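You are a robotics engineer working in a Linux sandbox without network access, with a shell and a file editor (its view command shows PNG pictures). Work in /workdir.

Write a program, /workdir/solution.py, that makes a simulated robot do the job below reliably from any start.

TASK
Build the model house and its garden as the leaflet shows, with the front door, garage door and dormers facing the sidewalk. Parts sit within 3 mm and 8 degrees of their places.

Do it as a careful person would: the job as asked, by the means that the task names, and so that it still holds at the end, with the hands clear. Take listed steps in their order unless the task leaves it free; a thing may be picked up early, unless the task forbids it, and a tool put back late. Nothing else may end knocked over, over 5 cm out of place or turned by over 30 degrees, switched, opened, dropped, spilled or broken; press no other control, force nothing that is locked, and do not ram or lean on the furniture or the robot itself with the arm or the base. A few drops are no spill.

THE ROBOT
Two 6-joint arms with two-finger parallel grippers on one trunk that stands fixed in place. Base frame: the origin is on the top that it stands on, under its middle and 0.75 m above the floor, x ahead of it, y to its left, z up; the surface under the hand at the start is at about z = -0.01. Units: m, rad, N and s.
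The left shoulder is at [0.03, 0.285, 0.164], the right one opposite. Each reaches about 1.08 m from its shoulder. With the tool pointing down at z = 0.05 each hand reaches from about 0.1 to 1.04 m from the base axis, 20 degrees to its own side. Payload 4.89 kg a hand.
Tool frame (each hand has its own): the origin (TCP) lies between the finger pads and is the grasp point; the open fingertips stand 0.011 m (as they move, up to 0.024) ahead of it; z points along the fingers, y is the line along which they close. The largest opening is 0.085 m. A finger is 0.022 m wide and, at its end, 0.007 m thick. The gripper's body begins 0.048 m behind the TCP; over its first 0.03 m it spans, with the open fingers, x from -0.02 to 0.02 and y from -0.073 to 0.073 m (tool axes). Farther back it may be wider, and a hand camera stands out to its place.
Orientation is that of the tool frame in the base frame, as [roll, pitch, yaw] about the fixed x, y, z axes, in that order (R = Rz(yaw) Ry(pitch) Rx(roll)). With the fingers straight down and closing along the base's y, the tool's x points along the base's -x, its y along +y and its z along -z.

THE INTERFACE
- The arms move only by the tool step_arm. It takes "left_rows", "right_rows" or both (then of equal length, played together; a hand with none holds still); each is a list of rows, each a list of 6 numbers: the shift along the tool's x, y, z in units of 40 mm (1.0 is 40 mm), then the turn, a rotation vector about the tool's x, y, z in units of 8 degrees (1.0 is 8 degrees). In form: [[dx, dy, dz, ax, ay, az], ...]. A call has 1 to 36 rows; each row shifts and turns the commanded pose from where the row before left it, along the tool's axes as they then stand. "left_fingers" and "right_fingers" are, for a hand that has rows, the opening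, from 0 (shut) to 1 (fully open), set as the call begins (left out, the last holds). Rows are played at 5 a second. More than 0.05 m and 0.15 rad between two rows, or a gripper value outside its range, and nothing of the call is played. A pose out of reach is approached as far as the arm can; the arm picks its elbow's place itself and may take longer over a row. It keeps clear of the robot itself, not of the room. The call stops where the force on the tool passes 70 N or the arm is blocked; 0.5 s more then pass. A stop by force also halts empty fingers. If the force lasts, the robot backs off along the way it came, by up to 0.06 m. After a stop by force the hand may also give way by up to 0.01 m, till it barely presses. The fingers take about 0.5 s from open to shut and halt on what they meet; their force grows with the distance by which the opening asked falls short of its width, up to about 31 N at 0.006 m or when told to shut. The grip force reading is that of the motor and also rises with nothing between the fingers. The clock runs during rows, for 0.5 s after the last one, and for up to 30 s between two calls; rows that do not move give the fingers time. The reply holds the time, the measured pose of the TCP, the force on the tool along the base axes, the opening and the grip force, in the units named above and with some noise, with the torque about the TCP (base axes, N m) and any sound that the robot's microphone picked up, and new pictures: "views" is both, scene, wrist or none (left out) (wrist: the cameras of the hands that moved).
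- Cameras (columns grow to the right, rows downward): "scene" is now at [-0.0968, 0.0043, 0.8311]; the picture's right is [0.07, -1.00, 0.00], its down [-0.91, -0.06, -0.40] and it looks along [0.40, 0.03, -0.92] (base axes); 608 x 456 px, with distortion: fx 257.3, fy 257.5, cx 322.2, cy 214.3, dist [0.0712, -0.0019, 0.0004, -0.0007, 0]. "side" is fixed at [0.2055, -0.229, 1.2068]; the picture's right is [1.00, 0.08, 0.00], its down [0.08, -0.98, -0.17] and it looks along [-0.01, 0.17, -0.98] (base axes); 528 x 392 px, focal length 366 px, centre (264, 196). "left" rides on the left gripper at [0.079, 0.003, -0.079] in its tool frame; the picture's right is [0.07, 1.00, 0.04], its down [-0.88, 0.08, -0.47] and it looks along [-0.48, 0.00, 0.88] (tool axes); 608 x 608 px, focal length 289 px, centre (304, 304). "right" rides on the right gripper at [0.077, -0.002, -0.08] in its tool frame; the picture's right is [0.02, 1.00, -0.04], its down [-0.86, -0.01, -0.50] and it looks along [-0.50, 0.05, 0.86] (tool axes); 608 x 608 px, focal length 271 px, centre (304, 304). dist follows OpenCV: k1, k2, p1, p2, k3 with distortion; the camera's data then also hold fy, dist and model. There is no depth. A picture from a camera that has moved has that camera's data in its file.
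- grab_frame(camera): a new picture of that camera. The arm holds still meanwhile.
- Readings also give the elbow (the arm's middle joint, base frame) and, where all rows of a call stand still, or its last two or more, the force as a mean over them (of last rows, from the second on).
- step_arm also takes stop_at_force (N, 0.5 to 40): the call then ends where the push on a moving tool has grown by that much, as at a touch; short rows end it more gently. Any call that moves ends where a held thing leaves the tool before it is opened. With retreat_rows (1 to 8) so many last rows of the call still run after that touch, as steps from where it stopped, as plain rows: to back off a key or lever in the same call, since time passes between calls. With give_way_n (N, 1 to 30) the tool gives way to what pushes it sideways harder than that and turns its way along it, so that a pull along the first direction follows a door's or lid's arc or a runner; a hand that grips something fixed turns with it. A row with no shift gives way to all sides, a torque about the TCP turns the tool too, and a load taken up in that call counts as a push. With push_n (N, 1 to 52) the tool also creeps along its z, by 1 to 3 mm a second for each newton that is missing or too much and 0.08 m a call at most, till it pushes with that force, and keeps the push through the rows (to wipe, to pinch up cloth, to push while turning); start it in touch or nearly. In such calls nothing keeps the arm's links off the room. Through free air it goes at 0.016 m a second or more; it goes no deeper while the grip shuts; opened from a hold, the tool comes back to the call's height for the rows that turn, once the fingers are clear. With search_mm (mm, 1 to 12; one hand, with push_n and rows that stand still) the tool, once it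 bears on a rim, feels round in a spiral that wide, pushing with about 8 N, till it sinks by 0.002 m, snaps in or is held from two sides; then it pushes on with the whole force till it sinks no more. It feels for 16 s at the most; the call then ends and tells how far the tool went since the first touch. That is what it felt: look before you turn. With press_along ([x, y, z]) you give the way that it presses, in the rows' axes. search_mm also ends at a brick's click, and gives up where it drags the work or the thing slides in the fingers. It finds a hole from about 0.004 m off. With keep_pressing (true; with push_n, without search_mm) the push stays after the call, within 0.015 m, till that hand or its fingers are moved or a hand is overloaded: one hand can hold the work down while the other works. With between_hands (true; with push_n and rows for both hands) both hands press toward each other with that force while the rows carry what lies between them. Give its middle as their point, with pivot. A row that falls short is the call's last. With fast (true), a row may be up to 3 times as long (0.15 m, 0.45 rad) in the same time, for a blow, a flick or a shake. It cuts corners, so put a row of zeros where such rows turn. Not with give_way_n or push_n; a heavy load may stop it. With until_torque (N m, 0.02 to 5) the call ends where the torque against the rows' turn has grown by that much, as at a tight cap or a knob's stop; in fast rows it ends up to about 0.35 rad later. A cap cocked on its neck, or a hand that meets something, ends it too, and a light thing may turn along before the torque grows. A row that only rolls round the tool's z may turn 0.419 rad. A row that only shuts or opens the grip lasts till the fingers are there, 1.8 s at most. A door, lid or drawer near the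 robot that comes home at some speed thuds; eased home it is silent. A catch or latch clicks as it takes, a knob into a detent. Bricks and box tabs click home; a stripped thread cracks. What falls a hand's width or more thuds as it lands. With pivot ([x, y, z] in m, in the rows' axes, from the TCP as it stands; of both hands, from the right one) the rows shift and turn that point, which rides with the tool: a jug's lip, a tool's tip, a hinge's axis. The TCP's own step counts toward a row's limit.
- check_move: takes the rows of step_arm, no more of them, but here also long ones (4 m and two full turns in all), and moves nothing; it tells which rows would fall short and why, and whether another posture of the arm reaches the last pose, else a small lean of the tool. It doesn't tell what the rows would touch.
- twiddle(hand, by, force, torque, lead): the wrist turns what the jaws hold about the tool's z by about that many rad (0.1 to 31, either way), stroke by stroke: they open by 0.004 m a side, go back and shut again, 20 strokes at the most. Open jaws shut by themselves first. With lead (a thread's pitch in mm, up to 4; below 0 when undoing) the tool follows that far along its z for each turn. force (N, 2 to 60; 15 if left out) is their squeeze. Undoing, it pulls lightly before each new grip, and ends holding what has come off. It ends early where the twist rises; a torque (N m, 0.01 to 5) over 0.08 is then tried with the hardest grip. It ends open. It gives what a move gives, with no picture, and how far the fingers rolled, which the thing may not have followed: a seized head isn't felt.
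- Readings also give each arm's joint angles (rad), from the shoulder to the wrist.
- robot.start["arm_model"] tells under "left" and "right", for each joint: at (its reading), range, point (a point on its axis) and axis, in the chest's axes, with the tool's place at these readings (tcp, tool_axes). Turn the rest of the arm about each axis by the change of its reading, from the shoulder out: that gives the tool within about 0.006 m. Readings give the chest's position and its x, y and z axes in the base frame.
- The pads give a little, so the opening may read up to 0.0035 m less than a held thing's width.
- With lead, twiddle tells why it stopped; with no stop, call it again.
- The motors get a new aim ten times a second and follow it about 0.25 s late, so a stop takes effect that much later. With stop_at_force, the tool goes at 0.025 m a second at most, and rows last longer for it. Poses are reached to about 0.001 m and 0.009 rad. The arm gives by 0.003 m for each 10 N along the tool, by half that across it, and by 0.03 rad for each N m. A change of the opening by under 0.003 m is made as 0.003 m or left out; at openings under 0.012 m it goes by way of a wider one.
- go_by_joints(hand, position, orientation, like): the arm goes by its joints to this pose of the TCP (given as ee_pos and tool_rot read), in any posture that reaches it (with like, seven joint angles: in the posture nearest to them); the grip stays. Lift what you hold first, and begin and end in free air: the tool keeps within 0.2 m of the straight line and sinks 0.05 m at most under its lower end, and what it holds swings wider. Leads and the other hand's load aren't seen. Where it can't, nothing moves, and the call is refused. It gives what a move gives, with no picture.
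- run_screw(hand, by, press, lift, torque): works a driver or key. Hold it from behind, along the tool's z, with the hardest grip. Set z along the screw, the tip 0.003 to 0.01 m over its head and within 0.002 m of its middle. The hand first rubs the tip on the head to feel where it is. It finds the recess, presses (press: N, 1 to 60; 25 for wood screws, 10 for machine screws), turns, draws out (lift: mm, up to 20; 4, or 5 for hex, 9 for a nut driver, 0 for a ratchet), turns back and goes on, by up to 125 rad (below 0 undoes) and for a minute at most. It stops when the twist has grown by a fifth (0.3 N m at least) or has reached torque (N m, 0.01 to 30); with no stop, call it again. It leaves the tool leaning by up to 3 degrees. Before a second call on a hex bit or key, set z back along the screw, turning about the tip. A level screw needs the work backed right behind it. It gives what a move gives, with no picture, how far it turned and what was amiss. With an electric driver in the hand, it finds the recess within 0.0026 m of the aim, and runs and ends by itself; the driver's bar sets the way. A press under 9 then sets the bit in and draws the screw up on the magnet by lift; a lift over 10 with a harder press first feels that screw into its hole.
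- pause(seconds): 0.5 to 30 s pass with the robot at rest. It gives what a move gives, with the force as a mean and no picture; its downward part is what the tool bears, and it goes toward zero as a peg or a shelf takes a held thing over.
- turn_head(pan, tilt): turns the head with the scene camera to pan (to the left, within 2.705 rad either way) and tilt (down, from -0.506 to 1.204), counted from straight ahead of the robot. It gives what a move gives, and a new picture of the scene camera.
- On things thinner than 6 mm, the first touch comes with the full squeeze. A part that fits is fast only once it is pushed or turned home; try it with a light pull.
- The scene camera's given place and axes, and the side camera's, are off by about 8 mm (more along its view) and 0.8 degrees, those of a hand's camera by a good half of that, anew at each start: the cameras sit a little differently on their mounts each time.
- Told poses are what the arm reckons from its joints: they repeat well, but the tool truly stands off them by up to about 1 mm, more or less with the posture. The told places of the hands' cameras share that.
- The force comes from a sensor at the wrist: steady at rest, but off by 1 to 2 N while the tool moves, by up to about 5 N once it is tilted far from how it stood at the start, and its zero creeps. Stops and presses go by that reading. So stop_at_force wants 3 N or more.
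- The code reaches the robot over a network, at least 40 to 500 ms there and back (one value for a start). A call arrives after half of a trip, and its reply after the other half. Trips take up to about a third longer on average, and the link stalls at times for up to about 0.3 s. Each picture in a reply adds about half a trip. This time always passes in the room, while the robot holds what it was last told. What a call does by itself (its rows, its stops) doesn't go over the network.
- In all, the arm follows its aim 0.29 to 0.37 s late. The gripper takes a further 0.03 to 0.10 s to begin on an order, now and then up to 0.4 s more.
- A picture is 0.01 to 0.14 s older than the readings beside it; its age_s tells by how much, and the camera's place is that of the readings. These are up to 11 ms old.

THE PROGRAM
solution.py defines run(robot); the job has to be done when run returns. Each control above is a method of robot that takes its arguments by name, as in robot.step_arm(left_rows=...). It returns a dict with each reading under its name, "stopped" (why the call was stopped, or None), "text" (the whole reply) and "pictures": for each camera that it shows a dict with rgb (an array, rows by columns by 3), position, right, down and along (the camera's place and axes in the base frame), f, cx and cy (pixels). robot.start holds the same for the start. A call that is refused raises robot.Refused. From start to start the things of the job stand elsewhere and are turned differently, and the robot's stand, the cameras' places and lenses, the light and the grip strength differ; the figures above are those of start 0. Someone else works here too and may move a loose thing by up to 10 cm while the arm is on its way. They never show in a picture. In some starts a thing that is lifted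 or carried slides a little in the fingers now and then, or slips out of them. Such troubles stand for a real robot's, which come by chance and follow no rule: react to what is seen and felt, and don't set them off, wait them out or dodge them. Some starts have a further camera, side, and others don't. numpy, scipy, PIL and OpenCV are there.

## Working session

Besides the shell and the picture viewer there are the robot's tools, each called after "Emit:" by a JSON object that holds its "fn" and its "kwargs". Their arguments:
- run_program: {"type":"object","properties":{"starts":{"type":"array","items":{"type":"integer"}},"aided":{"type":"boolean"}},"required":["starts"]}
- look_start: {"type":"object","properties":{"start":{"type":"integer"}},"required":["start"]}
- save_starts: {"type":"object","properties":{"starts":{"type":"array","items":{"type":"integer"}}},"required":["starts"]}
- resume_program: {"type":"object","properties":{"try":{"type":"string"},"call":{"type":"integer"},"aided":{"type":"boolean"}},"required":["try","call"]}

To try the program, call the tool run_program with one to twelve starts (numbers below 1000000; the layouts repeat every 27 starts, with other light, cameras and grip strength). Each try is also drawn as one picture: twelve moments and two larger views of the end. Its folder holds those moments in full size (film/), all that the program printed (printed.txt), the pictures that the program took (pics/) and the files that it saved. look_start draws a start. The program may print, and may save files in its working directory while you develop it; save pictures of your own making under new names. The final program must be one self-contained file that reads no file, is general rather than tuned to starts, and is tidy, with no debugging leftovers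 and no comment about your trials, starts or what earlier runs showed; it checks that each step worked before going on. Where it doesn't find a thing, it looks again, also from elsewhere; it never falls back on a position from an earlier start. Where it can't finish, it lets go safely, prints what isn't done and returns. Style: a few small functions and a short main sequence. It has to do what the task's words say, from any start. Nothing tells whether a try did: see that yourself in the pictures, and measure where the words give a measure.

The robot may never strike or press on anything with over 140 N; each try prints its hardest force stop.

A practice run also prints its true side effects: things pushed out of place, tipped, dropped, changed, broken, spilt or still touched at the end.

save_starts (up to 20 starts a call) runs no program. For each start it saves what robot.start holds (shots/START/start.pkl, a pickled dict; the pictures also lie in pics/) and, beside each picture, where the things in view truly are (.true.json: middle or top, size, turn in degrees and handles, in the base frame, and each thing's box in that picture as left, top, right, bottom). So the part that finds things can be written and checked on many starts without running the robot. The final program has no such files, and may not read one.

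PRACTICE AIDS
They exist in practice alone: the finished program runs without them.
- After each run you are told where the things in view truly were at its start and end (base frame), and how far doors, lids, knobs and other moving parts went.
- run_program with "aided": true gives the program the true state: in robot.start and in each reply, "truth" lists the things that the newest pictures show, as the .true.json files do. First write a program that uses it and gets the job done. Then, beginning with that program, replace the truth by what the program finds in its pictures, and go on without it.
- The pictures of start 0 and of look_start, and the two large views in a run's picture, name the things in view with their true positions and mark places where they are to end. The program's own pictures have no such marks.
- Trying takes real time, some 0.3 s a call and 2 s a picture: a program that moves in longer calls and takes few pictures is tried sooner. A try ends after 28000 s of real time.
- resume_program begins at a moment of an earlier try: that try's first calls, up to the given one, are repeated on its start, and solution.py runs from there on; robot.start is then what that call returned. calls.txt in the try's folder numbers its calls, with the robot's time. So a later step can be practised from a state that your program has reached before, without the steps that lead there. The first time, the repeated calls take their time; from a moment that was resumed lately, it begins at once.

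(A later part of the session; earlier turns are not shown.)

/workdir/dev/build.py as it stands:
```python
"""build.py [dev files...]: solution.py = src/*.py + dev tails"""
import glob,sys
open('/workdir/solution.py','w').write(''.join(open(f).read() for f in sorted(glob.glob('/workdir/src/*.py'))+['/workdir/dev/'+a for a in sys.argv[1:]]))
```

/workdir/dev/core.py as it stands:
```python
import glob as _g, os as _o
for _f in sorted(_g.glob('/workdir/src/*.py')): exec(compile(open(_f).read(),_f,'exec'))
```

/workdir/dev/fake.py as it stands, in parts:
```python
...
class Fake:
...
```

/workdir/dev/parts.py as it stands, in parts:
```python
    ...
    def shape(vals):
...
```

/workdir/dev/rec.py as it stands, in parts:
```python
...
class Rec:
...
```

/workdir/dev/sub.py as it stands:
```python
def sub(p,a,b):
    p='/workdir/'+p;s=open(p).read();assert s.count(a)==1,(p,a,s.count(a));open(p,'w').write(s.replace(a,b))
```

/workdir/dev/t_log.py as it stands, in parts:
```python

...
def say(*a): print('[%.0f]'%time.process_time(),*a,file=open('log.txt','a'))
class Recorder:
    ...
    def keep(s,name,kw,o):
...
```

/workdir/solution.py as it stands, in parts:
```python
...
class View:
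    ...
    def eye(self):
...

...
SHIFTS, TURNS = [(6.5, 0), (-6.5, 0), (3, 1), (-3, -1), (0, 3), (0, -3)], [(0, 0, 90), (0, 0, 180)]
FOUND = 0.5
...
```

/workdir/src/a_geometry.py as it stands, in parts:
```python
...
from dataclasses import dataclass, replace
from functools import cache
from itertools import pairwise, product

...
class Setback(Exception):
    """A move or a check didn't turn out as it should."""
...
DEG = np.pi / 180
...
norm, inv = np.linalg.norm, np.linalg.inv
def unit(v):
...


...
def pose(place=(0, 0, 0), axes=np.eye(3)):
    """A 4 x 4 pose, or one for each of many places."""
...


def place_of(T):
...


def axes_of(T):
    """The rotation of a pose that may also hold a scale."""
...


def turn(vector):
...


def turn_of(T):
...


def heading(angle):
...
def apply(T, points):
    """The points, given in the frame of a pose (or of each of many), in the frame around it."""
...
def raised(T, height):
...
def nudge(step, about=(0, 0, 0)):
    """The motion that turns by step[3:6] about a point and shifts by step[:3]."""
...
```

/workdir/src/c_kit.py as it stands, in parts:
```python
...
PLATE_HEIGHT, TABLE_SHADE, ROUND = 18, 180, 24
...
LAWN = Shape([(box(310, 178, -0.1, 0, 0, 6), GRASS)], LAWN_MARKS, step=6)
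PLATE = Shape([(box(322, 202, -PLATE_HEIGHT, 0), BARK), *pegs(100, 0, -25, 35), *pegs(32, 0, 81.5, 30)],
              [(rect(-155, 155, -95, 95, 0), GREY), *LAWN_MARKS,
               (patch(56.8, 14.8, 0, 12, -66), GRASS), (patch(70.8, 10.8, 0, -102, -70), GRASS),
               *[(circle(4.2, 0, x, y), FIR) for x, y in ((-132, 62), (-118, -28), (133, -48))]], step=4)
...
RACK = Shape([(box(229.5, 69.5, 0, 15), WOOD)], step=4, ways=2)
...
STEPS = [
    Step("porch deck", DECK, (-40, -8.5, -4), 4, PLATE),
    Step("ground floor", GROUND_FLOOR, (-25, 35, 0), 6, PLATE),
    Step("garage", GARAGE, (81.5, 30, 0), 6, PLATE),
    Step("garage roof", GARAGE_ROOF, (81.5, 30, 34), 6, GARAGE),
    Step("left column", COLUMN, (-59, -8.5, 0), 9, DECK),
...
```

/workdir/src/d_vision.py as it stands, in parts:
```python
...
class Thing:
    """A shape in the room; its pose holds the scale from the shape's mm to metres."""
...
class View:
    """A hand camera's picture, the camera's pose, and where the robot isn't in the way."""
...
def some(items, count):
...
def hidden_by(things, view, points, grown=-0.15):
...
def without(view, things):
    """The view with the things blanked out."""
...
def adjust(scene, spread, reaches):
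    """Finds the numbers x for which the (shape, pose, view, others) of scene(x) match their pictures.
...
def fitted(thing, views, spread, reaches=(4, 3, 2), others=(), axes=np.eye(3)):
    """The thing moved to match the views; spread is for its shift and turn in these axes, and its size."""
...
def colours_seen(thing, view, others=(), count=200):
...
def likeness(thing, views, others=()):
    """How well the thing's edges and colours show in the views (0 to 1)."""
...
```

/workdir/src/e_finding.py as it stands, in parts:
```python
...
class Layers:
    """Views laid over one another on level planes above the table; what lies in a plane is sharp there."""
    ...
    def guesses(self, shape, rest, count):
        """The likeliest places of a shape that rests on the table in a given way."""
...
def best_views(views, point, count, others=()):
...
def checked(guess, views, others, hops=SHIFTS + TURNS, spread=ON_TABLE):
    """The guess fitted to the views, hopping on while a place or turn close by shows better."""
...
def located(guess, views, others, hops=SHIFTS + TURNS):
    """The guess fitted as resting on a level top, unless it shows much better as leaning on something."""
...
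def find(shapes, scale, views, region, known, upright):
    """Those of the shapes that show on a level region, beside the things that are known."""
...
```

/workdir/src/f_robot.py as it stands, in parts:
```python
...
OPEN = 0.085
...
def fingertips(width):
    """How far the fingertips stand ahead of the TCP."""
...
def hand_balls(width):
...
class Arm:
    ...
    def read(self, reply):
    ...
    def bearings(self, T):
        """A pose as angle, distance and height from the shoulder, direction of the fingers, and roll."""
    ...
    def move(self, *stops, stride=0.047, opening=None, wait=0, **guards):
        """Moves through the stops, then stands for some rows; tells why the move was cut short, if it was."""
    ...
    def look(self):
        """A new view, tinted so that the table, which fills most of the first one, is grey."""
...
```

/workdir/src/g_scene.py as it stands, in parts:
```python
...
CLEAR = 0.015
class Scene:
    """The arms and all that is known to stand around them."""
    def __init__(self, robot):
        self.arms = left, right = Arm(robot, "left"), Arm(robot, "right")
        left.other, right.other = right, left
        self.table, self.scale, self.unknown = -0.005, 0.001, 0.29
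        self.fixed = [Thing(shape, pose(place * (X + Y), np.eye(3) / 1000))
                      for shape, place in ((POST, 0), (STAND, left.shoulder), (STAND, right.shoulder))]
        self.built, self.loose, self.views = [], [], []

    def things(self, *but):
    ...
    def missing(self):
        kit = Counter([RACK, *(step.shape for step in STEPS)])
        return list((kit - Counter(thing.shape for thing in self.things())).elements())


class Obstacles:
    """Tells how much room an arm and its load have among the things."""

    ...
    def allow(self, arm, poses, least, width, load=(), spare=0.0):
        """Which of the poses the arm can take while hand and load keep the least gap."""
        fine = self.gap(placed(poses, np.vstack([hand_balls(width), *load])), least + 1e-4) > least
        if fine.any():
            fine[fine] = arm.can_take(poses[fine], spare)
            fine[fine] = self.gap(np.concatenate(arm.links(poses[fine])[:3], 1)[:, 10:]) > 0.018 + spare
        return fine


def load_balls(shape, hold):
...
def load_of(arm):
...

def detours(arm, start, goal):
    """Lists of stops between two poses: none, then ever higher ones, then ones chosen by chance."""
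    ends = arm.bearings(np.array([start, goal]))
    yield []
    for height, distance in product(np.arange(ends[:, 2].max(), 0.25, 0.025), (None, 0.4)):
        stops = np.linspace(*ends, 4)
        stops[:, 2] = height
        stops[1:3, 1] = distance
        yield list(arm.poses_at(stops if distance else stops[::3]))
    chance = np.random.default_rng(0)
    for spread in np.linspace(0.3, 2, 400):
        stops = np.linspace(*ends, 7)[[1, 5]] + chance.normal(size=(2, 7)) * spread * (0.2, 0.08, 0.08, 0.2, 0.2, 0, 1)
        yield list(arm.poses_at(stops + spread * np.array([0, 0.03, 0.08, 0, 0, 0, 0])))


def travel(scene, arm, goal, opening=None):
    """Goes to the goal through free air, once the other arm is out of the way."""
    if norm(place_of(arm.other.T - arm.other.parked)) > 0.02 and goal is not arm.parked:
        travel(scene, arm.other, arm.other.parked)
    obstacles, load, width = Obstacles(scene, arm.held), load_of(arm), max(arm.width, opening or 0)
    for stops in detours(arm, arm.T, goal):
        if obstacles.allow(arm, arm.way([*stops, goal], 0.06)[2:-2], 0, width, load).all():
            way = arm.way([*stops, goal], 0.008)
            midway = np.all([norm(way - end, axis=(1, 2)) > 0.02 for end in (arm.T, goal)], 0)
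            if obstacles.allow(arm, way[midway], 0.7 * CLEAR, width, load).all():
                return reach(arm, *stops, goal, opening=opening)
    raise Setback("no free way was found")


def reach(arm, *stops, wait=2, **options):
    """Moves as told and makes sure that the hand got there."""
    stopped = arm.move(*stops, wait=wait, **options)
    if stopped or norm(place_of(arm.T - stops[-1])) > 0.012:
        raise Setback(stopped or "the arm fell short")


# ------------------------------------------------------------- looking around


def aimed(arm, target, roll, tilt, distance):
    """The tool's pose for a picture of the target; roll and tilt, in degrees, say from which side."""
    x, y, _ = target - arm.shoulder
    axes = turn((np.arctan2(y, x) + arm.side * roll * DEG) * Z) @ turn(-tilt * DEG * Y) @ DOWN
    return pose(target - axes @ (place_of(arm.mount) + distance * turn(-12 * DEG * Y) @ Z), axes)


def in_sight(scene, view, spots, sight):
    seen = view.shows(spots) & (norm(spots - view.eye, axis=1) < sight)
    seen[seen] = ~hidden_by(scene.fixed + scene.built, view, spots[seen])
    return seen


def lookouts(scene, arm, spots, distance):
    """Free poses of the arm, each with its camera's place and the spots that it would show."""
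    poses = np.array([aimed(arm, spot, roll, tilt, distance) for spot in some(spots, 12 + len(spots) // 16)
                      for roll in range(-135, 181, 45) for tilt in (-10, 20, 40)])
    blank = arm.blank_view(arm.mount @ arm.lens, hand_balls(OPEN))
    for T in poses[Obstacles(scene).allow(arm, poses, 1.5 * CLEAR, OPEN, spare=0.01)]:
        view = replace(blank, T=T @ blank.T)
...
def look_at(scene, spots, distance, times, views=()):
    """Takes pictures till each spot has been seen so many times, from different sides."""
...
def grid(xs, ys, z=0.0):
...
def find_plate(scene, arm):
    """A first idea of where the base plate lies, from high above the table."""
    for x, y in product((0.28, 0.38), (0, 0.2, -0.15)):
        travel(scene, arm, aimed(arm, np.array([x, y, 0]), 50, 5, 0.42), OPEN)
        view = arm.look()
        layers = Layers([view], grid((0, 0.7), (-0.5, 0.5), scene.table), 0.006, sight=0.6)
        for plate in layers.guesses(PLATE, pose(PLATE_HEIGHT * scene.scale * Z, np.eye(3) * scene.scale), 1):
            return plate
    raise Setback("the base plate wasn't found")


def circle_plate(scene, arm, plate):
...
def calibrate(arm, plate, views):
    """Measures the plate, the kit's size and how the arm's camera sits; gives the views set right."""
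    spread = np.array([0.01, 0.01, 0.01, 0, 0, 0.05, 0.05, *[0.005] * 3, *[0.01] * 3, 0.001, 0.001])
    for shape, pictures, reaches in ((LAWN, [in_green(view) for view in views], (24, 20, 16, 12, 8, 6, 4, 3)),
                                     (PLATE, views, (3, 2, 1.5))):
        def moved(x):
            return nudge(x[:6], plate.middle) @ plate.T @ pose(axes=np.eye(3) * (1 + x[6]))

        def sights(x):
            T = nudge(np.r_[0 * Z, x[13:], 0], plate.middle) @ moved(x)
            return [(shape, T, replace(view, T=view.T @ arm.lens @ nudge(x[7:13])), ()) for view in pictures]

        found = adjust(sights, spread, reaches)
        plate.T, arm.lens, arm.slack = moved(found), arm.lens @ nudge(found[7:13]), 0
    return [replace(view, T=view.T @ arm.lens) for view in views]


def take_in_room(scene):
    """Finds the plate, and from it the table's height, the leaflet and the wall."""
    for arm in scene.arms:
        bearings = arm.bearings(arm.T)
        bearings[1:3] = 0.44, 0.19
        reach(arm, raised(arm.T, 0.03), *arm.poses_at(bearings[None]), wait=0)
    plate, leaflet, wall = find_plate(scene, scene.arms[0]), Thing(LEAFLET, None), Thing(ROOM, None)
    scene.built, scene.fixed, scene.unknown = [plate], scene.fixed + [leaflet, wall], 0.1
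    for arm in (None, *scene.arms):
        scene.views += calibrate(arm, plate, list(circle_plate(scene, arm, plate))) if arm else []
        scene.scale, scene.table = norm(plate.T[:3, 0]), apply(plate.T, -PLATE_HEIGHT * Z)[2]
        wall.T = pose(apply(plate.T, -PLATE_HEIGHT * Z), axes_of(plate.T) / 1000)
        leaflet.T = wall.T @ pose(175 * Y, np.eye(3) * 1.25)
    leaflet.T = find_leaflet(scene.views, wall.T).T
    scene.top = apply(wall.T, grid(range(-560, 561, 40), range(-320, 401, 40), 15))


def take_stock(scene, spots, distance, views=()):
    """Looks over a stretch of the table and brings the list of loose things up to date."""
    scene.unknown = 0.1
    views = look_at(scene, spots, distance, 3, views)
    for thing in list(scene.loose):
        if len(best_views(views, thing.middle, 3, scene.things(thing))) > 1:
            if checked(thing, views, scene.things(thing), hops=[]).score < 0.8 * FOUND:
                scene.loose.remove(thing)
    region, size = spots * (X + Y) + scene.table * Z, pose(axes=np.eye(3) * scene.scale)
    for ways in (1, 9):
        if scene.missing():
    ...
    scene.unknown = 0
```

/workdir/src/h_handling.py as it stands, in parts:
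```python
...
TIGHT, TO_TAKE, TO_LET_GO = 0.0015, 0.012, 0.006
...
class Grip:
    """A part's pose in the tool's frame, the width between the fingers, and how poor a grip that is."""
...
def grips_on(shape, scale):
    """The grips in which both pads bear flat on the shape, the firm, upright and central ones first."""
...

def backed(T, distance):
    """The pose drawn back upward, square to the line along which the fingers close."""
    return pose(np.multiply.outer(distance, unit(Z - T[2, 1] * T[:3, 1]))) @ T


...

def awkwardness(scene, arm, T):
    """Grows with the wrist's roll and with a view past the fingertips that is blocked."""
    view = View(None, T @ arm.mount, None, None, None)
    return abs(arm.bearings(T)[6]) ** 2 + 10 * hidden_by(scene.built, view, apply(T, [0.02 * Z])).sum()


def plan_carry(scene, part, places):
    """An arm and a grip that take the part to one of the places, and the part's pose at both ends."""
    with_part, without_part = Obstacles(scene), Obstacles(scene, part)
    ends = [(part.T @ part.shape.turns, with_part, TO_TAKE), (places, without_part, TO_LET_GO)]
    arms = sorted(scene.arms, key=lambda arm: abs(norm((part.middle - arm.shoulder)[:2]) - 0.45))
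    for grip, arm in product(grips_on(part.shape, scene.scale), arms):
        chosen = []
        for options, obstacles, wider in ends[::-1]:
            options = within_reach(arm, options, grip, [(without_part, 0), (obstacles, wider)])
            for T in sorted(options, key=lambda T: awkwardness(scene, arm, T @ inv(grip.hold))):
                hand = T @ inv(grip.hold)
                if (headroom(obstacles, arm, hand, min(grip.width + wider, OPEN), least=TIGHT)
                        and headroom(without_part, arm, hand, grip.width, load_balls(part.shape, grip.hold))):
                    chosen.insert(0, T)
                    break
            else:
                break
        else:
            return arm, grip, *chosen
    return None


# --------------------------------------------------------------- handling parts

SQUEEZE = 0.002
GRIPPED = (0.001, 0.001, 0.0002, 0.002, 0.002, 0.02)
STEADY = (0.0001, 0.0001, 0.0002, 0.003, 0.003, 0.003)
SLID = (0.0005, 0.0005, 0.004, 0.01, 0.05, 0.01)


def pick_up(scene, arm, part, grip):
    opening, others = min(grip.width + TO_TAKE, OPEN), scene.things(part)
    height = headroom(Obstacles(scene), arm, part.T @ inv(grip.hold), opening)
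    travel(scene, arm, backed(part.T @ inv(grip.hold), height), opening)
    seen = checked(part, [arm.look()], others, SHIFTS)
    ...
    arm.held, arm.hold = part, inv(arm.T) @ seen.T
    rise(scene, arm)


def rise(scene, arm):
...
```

```bash
cd /workdir/dev; cat > ed2.py <<'EOF'
from sub import sub
p='src/g_scene.py'
sub(p,'''        self.built, self.loose, self.views = [], [], []
''','''        self.built, self.loose, self.views, self.top = [], [], [], None
''')
sub(p,'''        return list((kit - Counter(thing.shape for thing in self.things())).elements())
''','''        return list((kit - Counter(thing.shape for thing in self.things())).elements())

    def to_do(self):
        return [step for step in STEPS if all(part.step is not step for part in self.built)]
''')
sub(p,'''def detours(arm, start, goal):''','''def reach(arm, *stops, wait=2, **options):
    """Moves as told and makes sure that the hand got there; if not, that pose isn't tried again."""
    stopped = arm.move(*stops, wait=wait, **options)
    if stopped or norm(place_of(arm.T - stops[-1])) > 0.012:
        arm.barred.append(stops[-1])
        raise Setback(stopped or "the arm fell short")


def backed(T, distance):
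    """The pose drawn back upward, square to the line along which the fingers close."""
    return pose(np.multiply.outer(distance, unit(Z - T[2, 1] * T[:3, 1]))) @ T


def headroom(obstacles, arm, T, width, load=(), least=0.0):
    """How far the hand has to back off from a pose to be in free air; zero if it can't."""
    distances = np.arange(0.005, 0.17, 0.005)
    free = obstacles.allow(arm, backed(T, distances), CLEAR, width, load)
    way = backed(T, distances[:free.argmax() + 1])
    return distances[free.argmax()] * (free.any() and obstacles.allow(arm, way, least, width).all())


def rise(scene, arm):
    """Draws the hand back into free air, unless it is there."""
    height = headroom(Obstacles(scene), arm, arm.T, arm.width, load_of(arm), -1) or 0.05
    if height > 0.006 and place_of(arm.T)[2] < 0.3:
        reach(arm, backed(arm.T, height), stride=0.012, wait=0)


def detours(arm, start, goal):''')
s=open('/workdir/'+p).read()
a=s.index('def reach(arm, *stops, wait=2, **options):\n    """Moves as told and makes sure that the hand got there."""');b=s.index('# ---',a)
open('/workdir/'+p,'w').write(s[:a]+s[b:])
sub(p,'''    obstacles, load, width = Obstacles(scene, arm.held), load_of(arm), max(arm.width, opening or 0)
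''','''    rise(scene, arm)
    obstacles, load, width = Obstacles(scene), load_of(arm), max(arm.width, opening or 0)
''')
s=open('/workdir/'+p).read()
s=s[:s.index('def take_stock(')]+'''def check_again(scene, views):
    """Measures anew what the views show; a part that sits well in the house vouches for those under it."""
    for thing in scene.loose + scene.built[:0:-1]:
        others = scene.things(thing)
        close = [view for view in best_views(views, thing.top, 7, others) if norm(view.eye - thing.top) < 0.38]
        bears = thing.step and any(part.step.bearer is thing.shape for part in scene.built[1:])
        if len(close) > 2 and not bears:
            seen = located(thing, close, others, [])
            say("again", nm(thing), thing.step is not None, len(close), seen.score, (seen.middle - thing.middle) * 1e3, turn_of(seen.T @ inv(thing.T)) / DEG)
            if seen.score < STILL_THERE or norm(seen.middle - thing.middle) > 0.002:
                (scene.built if thing.step else scene.loose).remove(thing)


def take_stock(scene, spots, distance, views=()):
    """Looks over a stretch of the table and brings the lists of things up to date; gives the views."""
    scene.unknown = 0.1
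    views = look_at(scene, spots, distance, 3, views)
    check_again(scene, views)
    for height, upright in ((0, True), (0, False), (PLATE_HEIGHT, False)):
        if scene.missing():
            region = spots * (X + Y) + (scene.table + height * scene.scale) * Z
            scene.loose += (new := find(scene.missing(), scene.scale, views, region, scene.things(), upright))
            say("found", height, upright, [(nm(t), round(t.score, 2)) + ((t.middle * 1e3, axes_of(t.T)[2]) if len(new) < 6 else ()) for t in new])
    scene.unknown = 0
    return views


def look_for_parts(scene, places):
    """Looks around the places, then ever farther afield while a part is missing."""
    apart, views = KDTree(np.array(places)[:, :2]).query(scene.top[:, :2])[0], []
    for radius in (0.14, 0.3, 2):
        views = take_stock(scene, scene.top[apart < apart.min() + radius], 0.24, views)
        if set(scene.missing()) <= {RACK}:
            break
'''
s=s.replace('range(-320, 401, 40), 15))','range(-320, 401, 40), 22))')
open('/workdir/'+p,'w').write(s)

p='src/h_handling.py'
s=open('/workdir/'+p).read()
s=s[:s.index('def backed(')]+'''def awkwardness(scene, arm, T):
    """Grows with the wrist's roll and with a view past the fingertips that is blocked."""
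    view = View(None, T @ arm.mount, None, None, None)
    return abs(arm.bearings(T)[6]) ** 2 + 10 * hidden_by(scene.built, view, apply(T, [0.02 * Z])).sum()


def handy_places(scene, obstacles, arm, shape, grip, places, wider):
    """Those of a part's places where the arm can hold it so, open by so much and draw back; the best first."""
    opening, hands = min(grip.width + wider, OPEN), places @ inv(grip.hold)
    hands = hands[hands[:, 2, 2] < -0.45]
    for width in (opening, grip.width):
        hands = hands[obstacles.allow(arm, hands, TIGHT, width, spare=0.004)] if len(hands) else hands
    for hand in sorted(hands, key=lambda T: awkwardness(scene, arm, T))[:6]:
        if (headroom(obstacles, arm, hand, opening, least=TIGHT)
                and headroom(obstacles, arm, hand, grip.width, load_balls(shape, grip.hold))):
            yield hand @ grip.hold


def plan_carry(scene, part, places):
    """An arm and a grip that take the part to one of the places, and the part's pose at both ends."""
    obstacles, with_part = Obstacles(scene, part), Obstacles(scene)
    arms = sorted(scene.arms, key=lambda arm: abs(norm((part.middle - arm.shoulder)[:2]) - 0.45))
    for grip, arm in product(grips_on(part.shape, scene.scale), arms):
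        handy = partial(handy_places, scene, obstacles, arm, part.shape, grip)
        for start in handy(part.T @ part.shape.turns, TO_TAKE):
            hand, opening = start @ inv(grip.hold), min(grip.width + TO_TAKE, OPEN)
            if headroom(with_part, arm, backed(hand, -0.005), opening, least=TIGHT):
                for end in handy(places, TO_LET_GO):
                    return arm, grip, start, end
                break
    return None


def free_places(scene, part, tilt=0):
    """Poses of the part on roomy spots of the table near the plate, tilted by so many degrees."""
    room = Obstacles(scene, part).points.query(scene.top)[0] - part.shape.radius * scene.scale
    spots = scene.top[np.argsort(norm(scene.top - scene.built[0].middle, axis=1) - 5 * np.minimum(room, 0.07))]
    places = []
    for yaw, axis in product(range(0, 360, 45), (X, Y, -X, -Y) if tilt else [X]):
        T = pose(axes=turn(yaw * DEG * Z) @ turn(tilt * DEG * axis) * scene.scale) @ pose(-part.shape.middle)
        places += list(pose(some(spots[:24], 8) * (X + Y)) @ raised(T, scene.table - apply(T, part.shape.corners)[:, 2].min()))
    return np.array(places)


# --------------------------------------------------------------- handling parts

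SQUEEZE = 0.003
GRIPPED = (0.001, 0.001, 0.0002, 0.002, 0.002, 0.02)
STEADY = (0.0001, 0.0001, 0, 0, 0, 0.003)
SLID = (0.0005, 0.0005, 0.004, 0.01, 0.05, 0.01)
WARILY, GENTLY = dict(stride=0.004, stop_at_force=6), dict(stride=0.001, stop_at_force=4)


def pick_up(scene, arm, part, grip):
    """Makes sure that the part is still there, grips it and measures how it sits in the fingers."""
    opening = min(grip.width + TO_TAKE, OPEN)
    height = headroom(Obstacles(scene), arm, part.T @ inv(grip.hold), opening)
    travel(scene, arm, backed(part.T @ inv(grip.hold), height), opening)
    scene.loose.remove(part)
    seen = checked(part, [arm.look()], scene.things(), SHIFTS)
    say("hover", seen.score, (seen.middle - part.middle) * 1e3)
    if seen.score < STILL_THERE or norm(seen.middle - part.middle) > 0.004:
        raise Setback("a part is no longer where it was")
    goal = seen.T @ inv(grip.hold)
    reach(arm, backed(goal, height - 0.004), goal, wait=0, **WARILY)
    reach(arm, arm.T, opening=grip.width - SQUEEZE)
    if not -0.002 < arm.width - grip.width < 0.0025:
        let_go(arm)
        raise Setback("the fingers didn't close on a part as they should")
    arm.held = fitted(seen, [arm.look()], GRIPPED, others=scene.things())
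    arm.hold = inv(arm.T) @ arm.held.T
    say("gripped", arm.held.score, (arm.held.middle - seen.middle) @ axes_of(arm.T) * 1e3, arm.width * 1e3, grip.width * 1e3)


def measure_hold(scene, arm, view):
    """Sees whether the held part has slid in the fingers, and how it sits there now."""
    held, across = replace(arm.held, T=arm.T @ arm.hold), arm.T[:3, 1]
    steady = fitted(held, [view], STEADY, (3, 2), scene.built)
    slid = fitted(held, [view], (*SLID, 0.6 / held.shape.radius), (16, 12, 8, 6, 4, 3, 2), scene.built,
                  np.c_[np.cross(across, Z), across, Z])
    slid.T = pose(slid.middle, axes_of(slid.T) * scene.scale) @ pose(-held.shape.middle)
    say("hold", "SLID" * int(slid.score > 1.25 * steady.score), *[(round(t.score, 2), (t.middle - held.middle) @ axes_of(arm.T) * 1e3, turn_of(t.T @ inv(held.T)) @ axes_of(arm.T) / DEG) for t in (steady, slid)])
    arm.held = slid if slid.score > 1.25 * steady.score else steady
    arm.hold = inv(arm.T) @ arm.held.T


def seeming_shift(scene, bearer, view):
    """How far the built things of a kind seem to be off their places in a view."""
    middle = np.mean([thing.middle for thing in scene.built if thing.shape is bearer], 0)

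    def shift(x, shape):
        return nudge(x[:6], view.eye) @ nudge(x[6:] * (shape is bearer), middle)

    def sights(x):
        return [(thing.shape, shift(x, thing.shape) @ thing.T, view, scene.things(thing)) for thing in scene.built]

    spread = np.array([*[0.0007] * 3, *[0.002] * 3, 0.0004, 0.0004, 0, 0, 0, 0.006])
    return shift(adjust(sights, spread, (4, 3, 2, 1.5)), bearer)


def bring_over(scene, arm, place):
    goal = place @ inv(arm.hold)
    height = headroom(Obstacles(scene), arm, goal, arm.width, load_of(arm), -1) or 0.05
    travel(scene, arm, raised(goal, height))
    reach(arm, raised(goal, height - 0.005), **WARILY)


def put_in(scene, arm, step, seat):
    """Lowers the held part into its seat; where it meets the rim, tries again close by, in a spiral."""
    bring_over(scene, arm, seat)
    rim = deepest = step.depth * scene.scale
    centre, aside, misses = 0 * Z, 0 * Z, 0
    while misses < 24:
        view = arm.look()
        measure_hold(scene, arm, view)
        shift = seeming_shift(scene, step.bearer, without(view, [arm.held]))
        goal = shift @ seat @ inv(arm.hold)
        left = place_of(arm.T - goal)[2]
        say("TOUCH", step.name, misses, "left", round(left / scene.scale, 2), "off", place_of(arm.T - goal) @ axes_of(scene.built[0].T) * 1e3, "seat", place_of(shift @ seat - seat) @ axes_of(scene.built[0].T) * 1e3, "x", arm.T[:3, 0] @ axes_of(scene.built[0].T), arm.name)
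        if left < min(0.6 * rim, deepest - 0.0015):
            deepest, centre, misses = left, aside, 1
        if left < 0.0018 or (left < 0.6 * rim and misses > 4):
            return
        aside = centre + 0.00045 * np.sqrt(misses) * heading(2.4 * misses)
        aim, lift = pose(aside) @ goal, 0.004 * (misses > 0)
        if not arm.move(raised(arm.T, lift), raised(aim, left + lift), raised(aim, min(left, rim) + 0.002), **WARILY):
            arm.move(raised(aim, -0.003), **GENTLY)
        misses += 1
    raise Setback(f"the {step.name} doesn't go in")


def let_go(arm):
    arm.held = None
    reach(arm, arm.T, opening=arm.width + TO_LET_GO)


def set_down(scene, arm, place):
    bring_over(scene, arm, place)
    measure_hold(scene, arm, arm.look())
    arm.move(raised(place @ inv(arm.hold), 0.005), raised(place @ inv(arm.hold), -0.008), **GENTLY)
    let_go(arm)


def put_aside(scene, arm):
    """Sets what the arm holds down on a free spot of the table."""
    for tilt in range(0, 181, 30):
        for place in handy_places(scene, Obstacles(scene), arm, arm.held.shape, Grip(arm.hold, arm.width, 0),
                                  free_places(scene, arm.held, tilt), TO_LET_GO):
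            return set_down(scene, arm, place)
    raise Setback("there is no free spot on the table")


def shift_part(scene, part):
    """Takes a part to a free spot of the table, as near upright as can be; tells whether it could."""
    for tilt in range(0, max(1, int(np.arccos(np.clip(axes_of(part.T)[2, 2], -1, 1)) / DEG) - 30), 15):
        if plan := plan_carry(scene, part, free_places(scene, part, tilt)):
            arm, grip, part.T, place = plan
            say("SHIFT", nm(part), tilt, arm.name, grip.cost)
            pick_up(scene, arm, part, grip)
            set_down(scene, arm, place)
            look_for_parts(scene, [place_of(arm.T)])
            return True
    return False
'''
open('/workdir/'+p,'w').write(s)
sub('src/a_geometry.py','import cache\n','import cache, partial\n')
open('/workdir/src/i_main.py','w').write('''

# ------------------------------------------------------------------- the job


def survey(scene):
    take_stock(scene, scene.top, 0.28, scene.views)
    if scene.missing():
        take_stock(scene, scene.top, 0.23)


def inspect(scene, parts):
    """Looks at built parts from several sides, and makes sure that they sit in their places."""
    count = len(scene.built)
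    check_again(scene, look_at(scene, np.array([part.top + 0.003 * Z for part in parts]), 0.22, 3))
    if len(scene.built) < count:
        raise Setback("a part isn't in its place")


def make_room(scene, parts):
    """Shifts one of the parts, or else one of their neighbours, so that another grip can be had."""
    neighbours = sorted(scene.loose, key=lambda thing: min(norm(thing.middle - part.middle) for part in parts))
    if not any(shift_part(scene, thing) for thing in neighbours[:4] if thing.shape is not RACK):
        raise Setback("a part can't be gripped where it lies")


def work_on(scene, step):
    """Fits the step's part, or clears away what keeps it from being fitted."""
    plate = scene.built[0]
    seats = plate.T @ pose(step.seat) @ step.shape.turns
    nearest = sorted(scene.loose, key=lambda thing: norm(thing.middle - place_of(seats[0])))
    parts = [thing for thing in nearest if thing.shape is step.shape]
    strays = [thing for thing in nearest if (abs(apply(inv(plate.T), thing.middle)[:2]) < (161, 101)).all()]
    say("=====", step.name)
    snapshot(scene)
    if not parts:
        raise Setback(f"the {step.name} wasn't found")
    if strays and strays != parts[:1]:
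        return make_room(scene, strays)
    for part in parts:
        if plan := plan_carry(scene, part, seats):
            arm, grip, part.T, seat = plan
            pick_up(scene, arm, part, grip)
            put_in(scene, arm, step, seat)
            let_go(arm)
            scene.built.append(part := Thing(step.shape, seat, step=step))
            rise(scene, arm)
            seen = checked(part, [arm.look()], scene.things(part), [], GRIPPED)
            say("released", seen.score, (seen.middle - part.middle) @ axes_of(plate.T) * 1e3)
            if seen.score < STILL_THERE or norm(seen.middle - part.middle) > 0.0015:
                inspect(scene, [part])
            return None
    return make_room(scene, parts)


def build(scene):
    for _ in range(3 * len(STEPS)):
        if not scene.to_do():
            return inspect(scene, scene.built[1:])
        work_on(scene, scene.to_do()[0])


def recover(scene):
    """Frees the hands and looks at what has happened around them."""
    places = [place_of(arm.T) for arm in scene.arms]
    for arm in scene.arms:
        if arm.held:
            put_aside(scene, arm)
            places.append(place_of(arm.T))
    look_for_parts(scene, places)


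def clear_hands(scene):
    for arm in sorted(scene.arms, key=lambda arm: -place_of(arm.T)[2]):
        if arm.held:
            put_aside(scene, arm)
        travel(scene, arm, arm.parked)


def persist(robot, scene, task, remedy=None):
    """Does the task, going on after setbacks until too many come without any progress."""
    setbacks = Counter()
    while max(setbacks.values(), default=0) < 6:
        try:
            if setbacks and remedy:
                remedy(scene)
            task(scene)
            return True
        except (Setback, robot.Refused) as setback:
            print("Setback:", setback)
            say("SETBACK", setback)
            snapshot(scene)
            setbacks[len(scene.built)] += 1
    return False


def run(robot):
    scene = Scene(robot)
    if persist(robot, scene, take_in_room) and persist(robot, scene, survey):
        persist(robot, scene, build, recover)
    persist(robot, scene, clear_hands)
    for step in scene.to_do():
        print(f"Not done: the {step.name} isn't in its place.")
''')
open('/workdir/dev/t_log.py','a').write('''def nm(t): return [k for k,v in globals().items() if v is t.shape][0]
def snapshot(scene):
    scene.arms[0].robot.keep('state',dict(things=[[(nm(t),t.T) for t in g] for g in (scene.fixed,scene.built,scene.loose)],steps=[t.step and t.step.name for t in scene.built],lens=[a.lens for a in scene.arms],white=[a.white for a in scene.arms],table=scene.table,scale=scene.scale,top=scene.top),{})
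_run=run
def run(robot):
    try: _run(Recorder(robot))
    except Exception as e: say(traceback.format_exc());print('CRASH',repr(e))
''')
EOF
python3 ed2.py; cat > plans.py <<'EOF'
from rec import *
from fake import Fake
core.say=lambda *a:0
def scene_of(k):
    f=Fake(k);sc=Scene(f);d=pickle.load(open(f'scene{k}.pkl','rb'))
    sc.fixed,sc.built,sc.loose=[[Thing(getattr(core,n),T) for n,T in g] for g in d['things']]
    sc.table,sc.scale,sc.top,sc.unknown=d['table'],d['scale'],d['top'],0
    return f,sc
if __name__=='__main__':
  for k in map(int,sys.argv[1:]):
    f,sc=scene_of(k)
    for st in STEPS:
        part=[t for t in sc.loose if t.shape is st.shape][0];seat=sc.built[0].T@pose(st.seat)
        t0=time.time();G=grips_on(part.shape,sc.scale);t1=time.time();p=plan_carry(sc,part,seat@part.shape.turns);t2=time.time()
        if p:
            arm,g,a,b=p;H=inv(seat)@b@inv(g.hold);tip=apply(H,fingertips(g.width)*Z)
            print(st.name.ljust(17),arm.name[0],len(G),[i for i,x in enumerate(G) if x is g][0],'%.2f w%.1f'%(g.cost,g.width*1e3),'tip',tip.round(1),'x',axes_of(H)[:,0].round(2),'z',axes_of(H)[:,2].round(2),'%.1f %.1f'%(t1-t0,t2-t1))
        else: print(st.name,'NONE',t2-t1)
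        sc.loose.remove(part);part.T=seat;sc.built.append(part)
EOF
python3 plans.py 8
```

```text
porch deck        l 1584 4 0.43 w30.5 tip [0.  0.  7.5] x [-1. -0.  0.] z [ 0.  0. -1.] 0.1 0.3
ground floor      r 7398 376 0.70 w55.0 tip [12.  -0.  22.5] x [-0.97 -0.    0.26] z [-0.26 -0.   -0.97] 1.0 1.2
garage            l 11000 0 0.11 w55.0 tip [ 0.  0. 15.] x [-1. -0.  0.] z [ 0.  0. -1.] 0.9 0.2
garage roof       l 2842 3 0.21 w61.1 tip [ 0.  0. 10.] x [-0. -1.  0.] z [ 0.  0. -1.] 0.2 0.3
left column       r 1620 0 0.21 w10.8 tip [ 0.   0.  17.5] x [-0. -1.  0.] z [ 0.  0. -1.] 0.1 0.1
right column      r 1620 0 0.21 w10.8 tip [ 0.   0.  17.5] x [-0. -1.  0.] z [ 0.  0. -1.] 0.0 0.2
porch roof        l 1876 2 0.27 w30.5 tip [0.  0.  7.5] x [-1. -0.  0.] z [ 0.  0. -1.] 0.2 0.4
upper floor       l 3051 2 0.13 w55.0 tip [ 0. -0. 15.] x [-1. -0.  0.] z [ 0.  0. -1.] 0.4 0.2
main roof         l 3368 0 0.46 w60.1 tip [ 0.  -0.   2.5] x [-1. -0.  0.] z [ 0.  0. -1.] 0.6 0.2
chimney           r 1470 17 0.98 w16.3 tip [-0.   0.  27.5] x [ 1. -0.  0.] z [ 0.  0. -1.] 0.1 0.7
left dormer       l 3048 546 1.53 w22.4 tip [ -0.  -12.   17.5] x [0.   0.97 0.26] z [ 0.    0.26 -0.97] 0.3 38.3
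right dormer      l 3048 543 1.53 w22.4 tip [-0. -6. 20.] x [-0.   -0.87 -0.5 ] z [ 0.    0.5  -0.87] 0.0 42.4
hedge             r 2266 3 0.21 w13.8 tip [ 0.  -0.   7.5] x [ 1. -0.  0.] z [ 0.  0. -1.] 0.2 0.2
fence             r 2162 0 0.20 w3.5 tip [0.  0.  7.5] x [ 1. -0.  0.] z [ 0.  0. -1.] 0.2 0.1
cypress           r 1523 2 0.49 w22.2 tip [ 0.  -0.  32.5] x [0.97 0.26 0.  ] z [ 0.  0. -1.] 0.3 0.4
left round tree   r 984 0 0.45 w36.3 tip [ 0.  0. 35.] x [0.97 0.26 0.  ] z [ 0.  0. -1.] 0.2 0.2
right round tree  r 984 0 0.45 w36.3 tip [ 0.  0. 35.] x [ 0.71 -0.71  0.  ] z [ 0.  0. -1.] 0.0 0.2
```

```bash
cd /workdir/dev; cat > ed3.py <<'EOF'
from sub import sub
p='src/h_handling.py'
s=open('/workdir/'+p).read()
a=s.index('def handy_places(');b=s.index('def free_places(')
s=s[:a]+'''def hands_at(places, arm, grip, *checks):
    """The tool's poses for a part's places, as far as they are free at each (obstacles, opening)."""
    hands = places @ inv(grip.hold)
    hands = hands[hands[:, 2, 2] < -0.45]
    for obstacles, opening in checks:
        hands = hands[obstacles.allow(arm, hands, TIGHT, opening, spare=0.004)] if len(hands) else hands
    return hands


def handiest(scene, hands, arm, load, opened, shut):
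    """The least awkward of the tool's poses from which it can draw back, both open and loaded."""
    for hand in sorted(hands, key=lambda T: awkwardness(scene, arm, T))[:6]:
        if headroom(arm, hand, *opened, least=TIGHT) and headroom(arm, hand, *shut, load):
            return hand
    return None


def plan_carry(scene, part, places):
    """An arm and a grip that take the part to one of the places, and the part's pose at both ends."""
    others, everything = Obstacles(scene, part), Obstacles(scene)
    arms = sorted(scene.arms, key=lambda arm: abs(norm((part.middle - arm.shoulder)[:2]) - 0.45))
    for grip, arm in product(grips_on(part.shape, scene.scale), arms):
        taking, shut, leaving = (everything, grip.width + TO_TAKE), (others, grip.width), (others, grip.width + TO_LET_GO)
        starts = hands_at(part.T @ part.shape.turns, arm, grip, taking, shut)
        if len(starts) and len(ends := hands_at(places, arm, grip, leaving, shut)):
            load = load_balls(part.shape, grip.hold)
            hands = handiest(scene, starts, arm, load, taking, shut), handiest(scene, ends, arm, load, leaving, shut)
            if all(hand is not None for hand in hands):
                return arm, grip, *(hands @ grip.hold)
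    return None


'''+s[b:]
a=s.index('def put_aside(');b=s.index('def shift_part(')
s=s[:a]+'''def put_aside(scene, arm):
    """Sets what the arm holds down on a free spot of the table, or else on whatever is below it."""
    checks = [(Obstacles(scene), arm.width + wider) for wider in (TO_LET_GO, 0)]
    for tilt in range(0, 181, 30):
        hands = hands_at(free_places(scene, arm.held, tilt), arm, Grip(arm.hold, arm.width, 0), *checks)
        if (hand := handiest(scene, hands, arm, load_of(arm), *checks)) is not None:
            return set_down(scene, arm, hand @ arm.hold)
    arm.move(raised(arm.T, scene.table - place_of(arm.T)[2]), **WARILY)
    return let_go(arm)


'''+s[b:]
s=s.replace('headroom(Obstacles(scene), arm, part.T @ inv(grip.hold), opening)','headroom(arm, part.T @ inv(grip.hold), Obstacles(scene), opening)')
s=s.replace('headroom(Obstacles(scene), arm, goal, arm.width','headroom(arm, goal, Obstacles(scene), arm.width')
s=s.replace('opening = min(grip.width + TO_TAKE, OPEN)','opening = grip.width + TO_TAKE')
open('/workdir/'+p,'w').write(s)
sub('src/g_scene.py','def headroom(obstacles, arm, T, width','def headroom(arm, T, obstacles, width')
sub('src/g_scene.py','headroom(Obstacles(scene), arm, arm.T, arm.width','headroom(arm, arm.T, Obstacles(scene), arm.width')
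sub('src/g_scene.py','np.vstack([hand_balls(width), *load])','np.vstack([hand_balls(min(width, OPEN)), *load])')
sub('src/i_main.py','for arm in sorted(scene.arms, key=lambda arm: -place_of(arm.T)[2]):','for arm in scene.arms:')
EOF
python3 ed3.py; python3 plans.py 8 | grep -E "dormer|ground"; cat > q.py <<'EOF'
from rec import *
core.say=lambda *a:0
for run in sys.argv[1:]:
    r=Rec(run);v=r.view(r.pics[0]);sc=r.scene
    L=Layers([v], grid((0, 0.7), (-0.5, 0.5), sc.table), 0.006, sight=0.6)
    g=L.guesses(PLATE, pose(PLATE_HEIGHT * sc.scale * Z, np.eye(3) * sc.scale), 3)
    print(run,[round(colours_seen(p,v).mean(),2) for p in g],round(colours_seen(Thing(PLATE,g[0].T@pose(axes=turn(np.pi*Z))),v).mean(),2),round(colours_seen(Thing(PLATE,g[0].T@pose(400*X)),v).mean(),2),end=' ')
    r.room();print(likeness(sc.built[0],sc.views[:7]),likeness(sc.built[0],sc.views[7:]),likeness(Thing(PLATE,sc.built[0].T@pose(axes=turn(np.pi*Z))),sc.views))
EOF
python3 q.py 008_start1 008_start5 008_start8 008_start26
```

```text
ground floor      r 7398 376 0.70 w55.0 tip [12.  -0.  22.5] x [-0.97 -0.    0.26] z [-0.26 -0.   -0.97] 1.0 1.3
left dormer       l 3048 546 1.53 w22.4 tip [ -0.  -12.   17.5] x [0.   0.97 0.26] z [ 0.    0.26 -0.97] 0.3 3.8
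right dormer      l 3048 543 1.53 w22.4 tip [-0. -6. 20.] x [-0.   -0.87 -0.5 ] z [ 0.    0.5  -0.87] 0.0 4.3
008_start1 [np.float32(0.51)] 0.33 0.31 0.6246982897681941 0.8892933743856807 0.3194509079453216
008_start5 [np.float32(0.7)] 0.45 0.28 0.812854196628129 0.928597405737868 0.4472569421235436
008_start8 [np.float32(0.65)] 0.41 0.28 0.8539586168309272 0.9177244073386802 0.4409070510302023
008_start26 [np.float32(0.5), np.float32(0.39), np.float32(0.35)] 0.34 0.28 0.86696572657259 0.9086232791388523 0.37976869125365037
```

```bash
cd /workdir/dev; cat > ed4.py <<'EOF'
from sub import sub
p='src/g_scene.py'
sub(p,'''    for x, y in product((0.28, 0.38), (0, 0.2, -0.15)):
        travel(scene, arm, aimed(arm, np.array([x, y, 0]), 50, 5, 0.42), OPEN)
''','''    for spot in scene.vantages:
        travel(scene, arm, aimed(arm, spot, 50, 5, 0.42), OPEN)
''')
sub(p,'''scene.scale), 1):
            return plate
''','''scene.scale), 1):
            say("plate guess", colours_seen(plate, view).mean())
            if colours_seen(plate, view).mean() > 0.38:
                return plate
''')
sub(p,'''        self.built, self.loose, self.views, self.top = [], [], [], None
''','''        self.built, self.loose, self.views, self.top = [], [], [], None
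        self.vantages = iter(grid((0.28, 0.38, 0.33), (0, 0.2, -0.15)))
''')
sub(p,'''    for shape, pictures, reaches in ((LAWN''','''    views = [replace(view, T=view.T @ inv(arm.lens)) for view in views]
    for shape, pictures, reaches in ((LAWN''')
sub(p,'''    return [replace(view, T=view.T @ arm.lens) for view in views]
''','''    views = [replace(view, T=view.T @ arm.lens) for view in views]
    say("plate", arm.name, len(views), likeness(plate, views), norm(plate.T[:3, 0]) * 1e5)
    if likeness(plate, views) < FOUND:
        raise Setback("the base plate couldn't be measured")
    return views
''')
sub(p,'''    for arm in scene.arms:
        bearings = arm.bearings(arm.T)''','''    scene.fixed, scene.built, scene.views, scene.unknown = scene.fixed[:3], [], [], 0.29
    for arm in scene.arms:
        bearings = arm.bearings(arm.T)''')
EOF
python3 ed4.py; python3 build.py t_log.py; cd ..; python3 -c "import solution"
```

```text
(no output)
```

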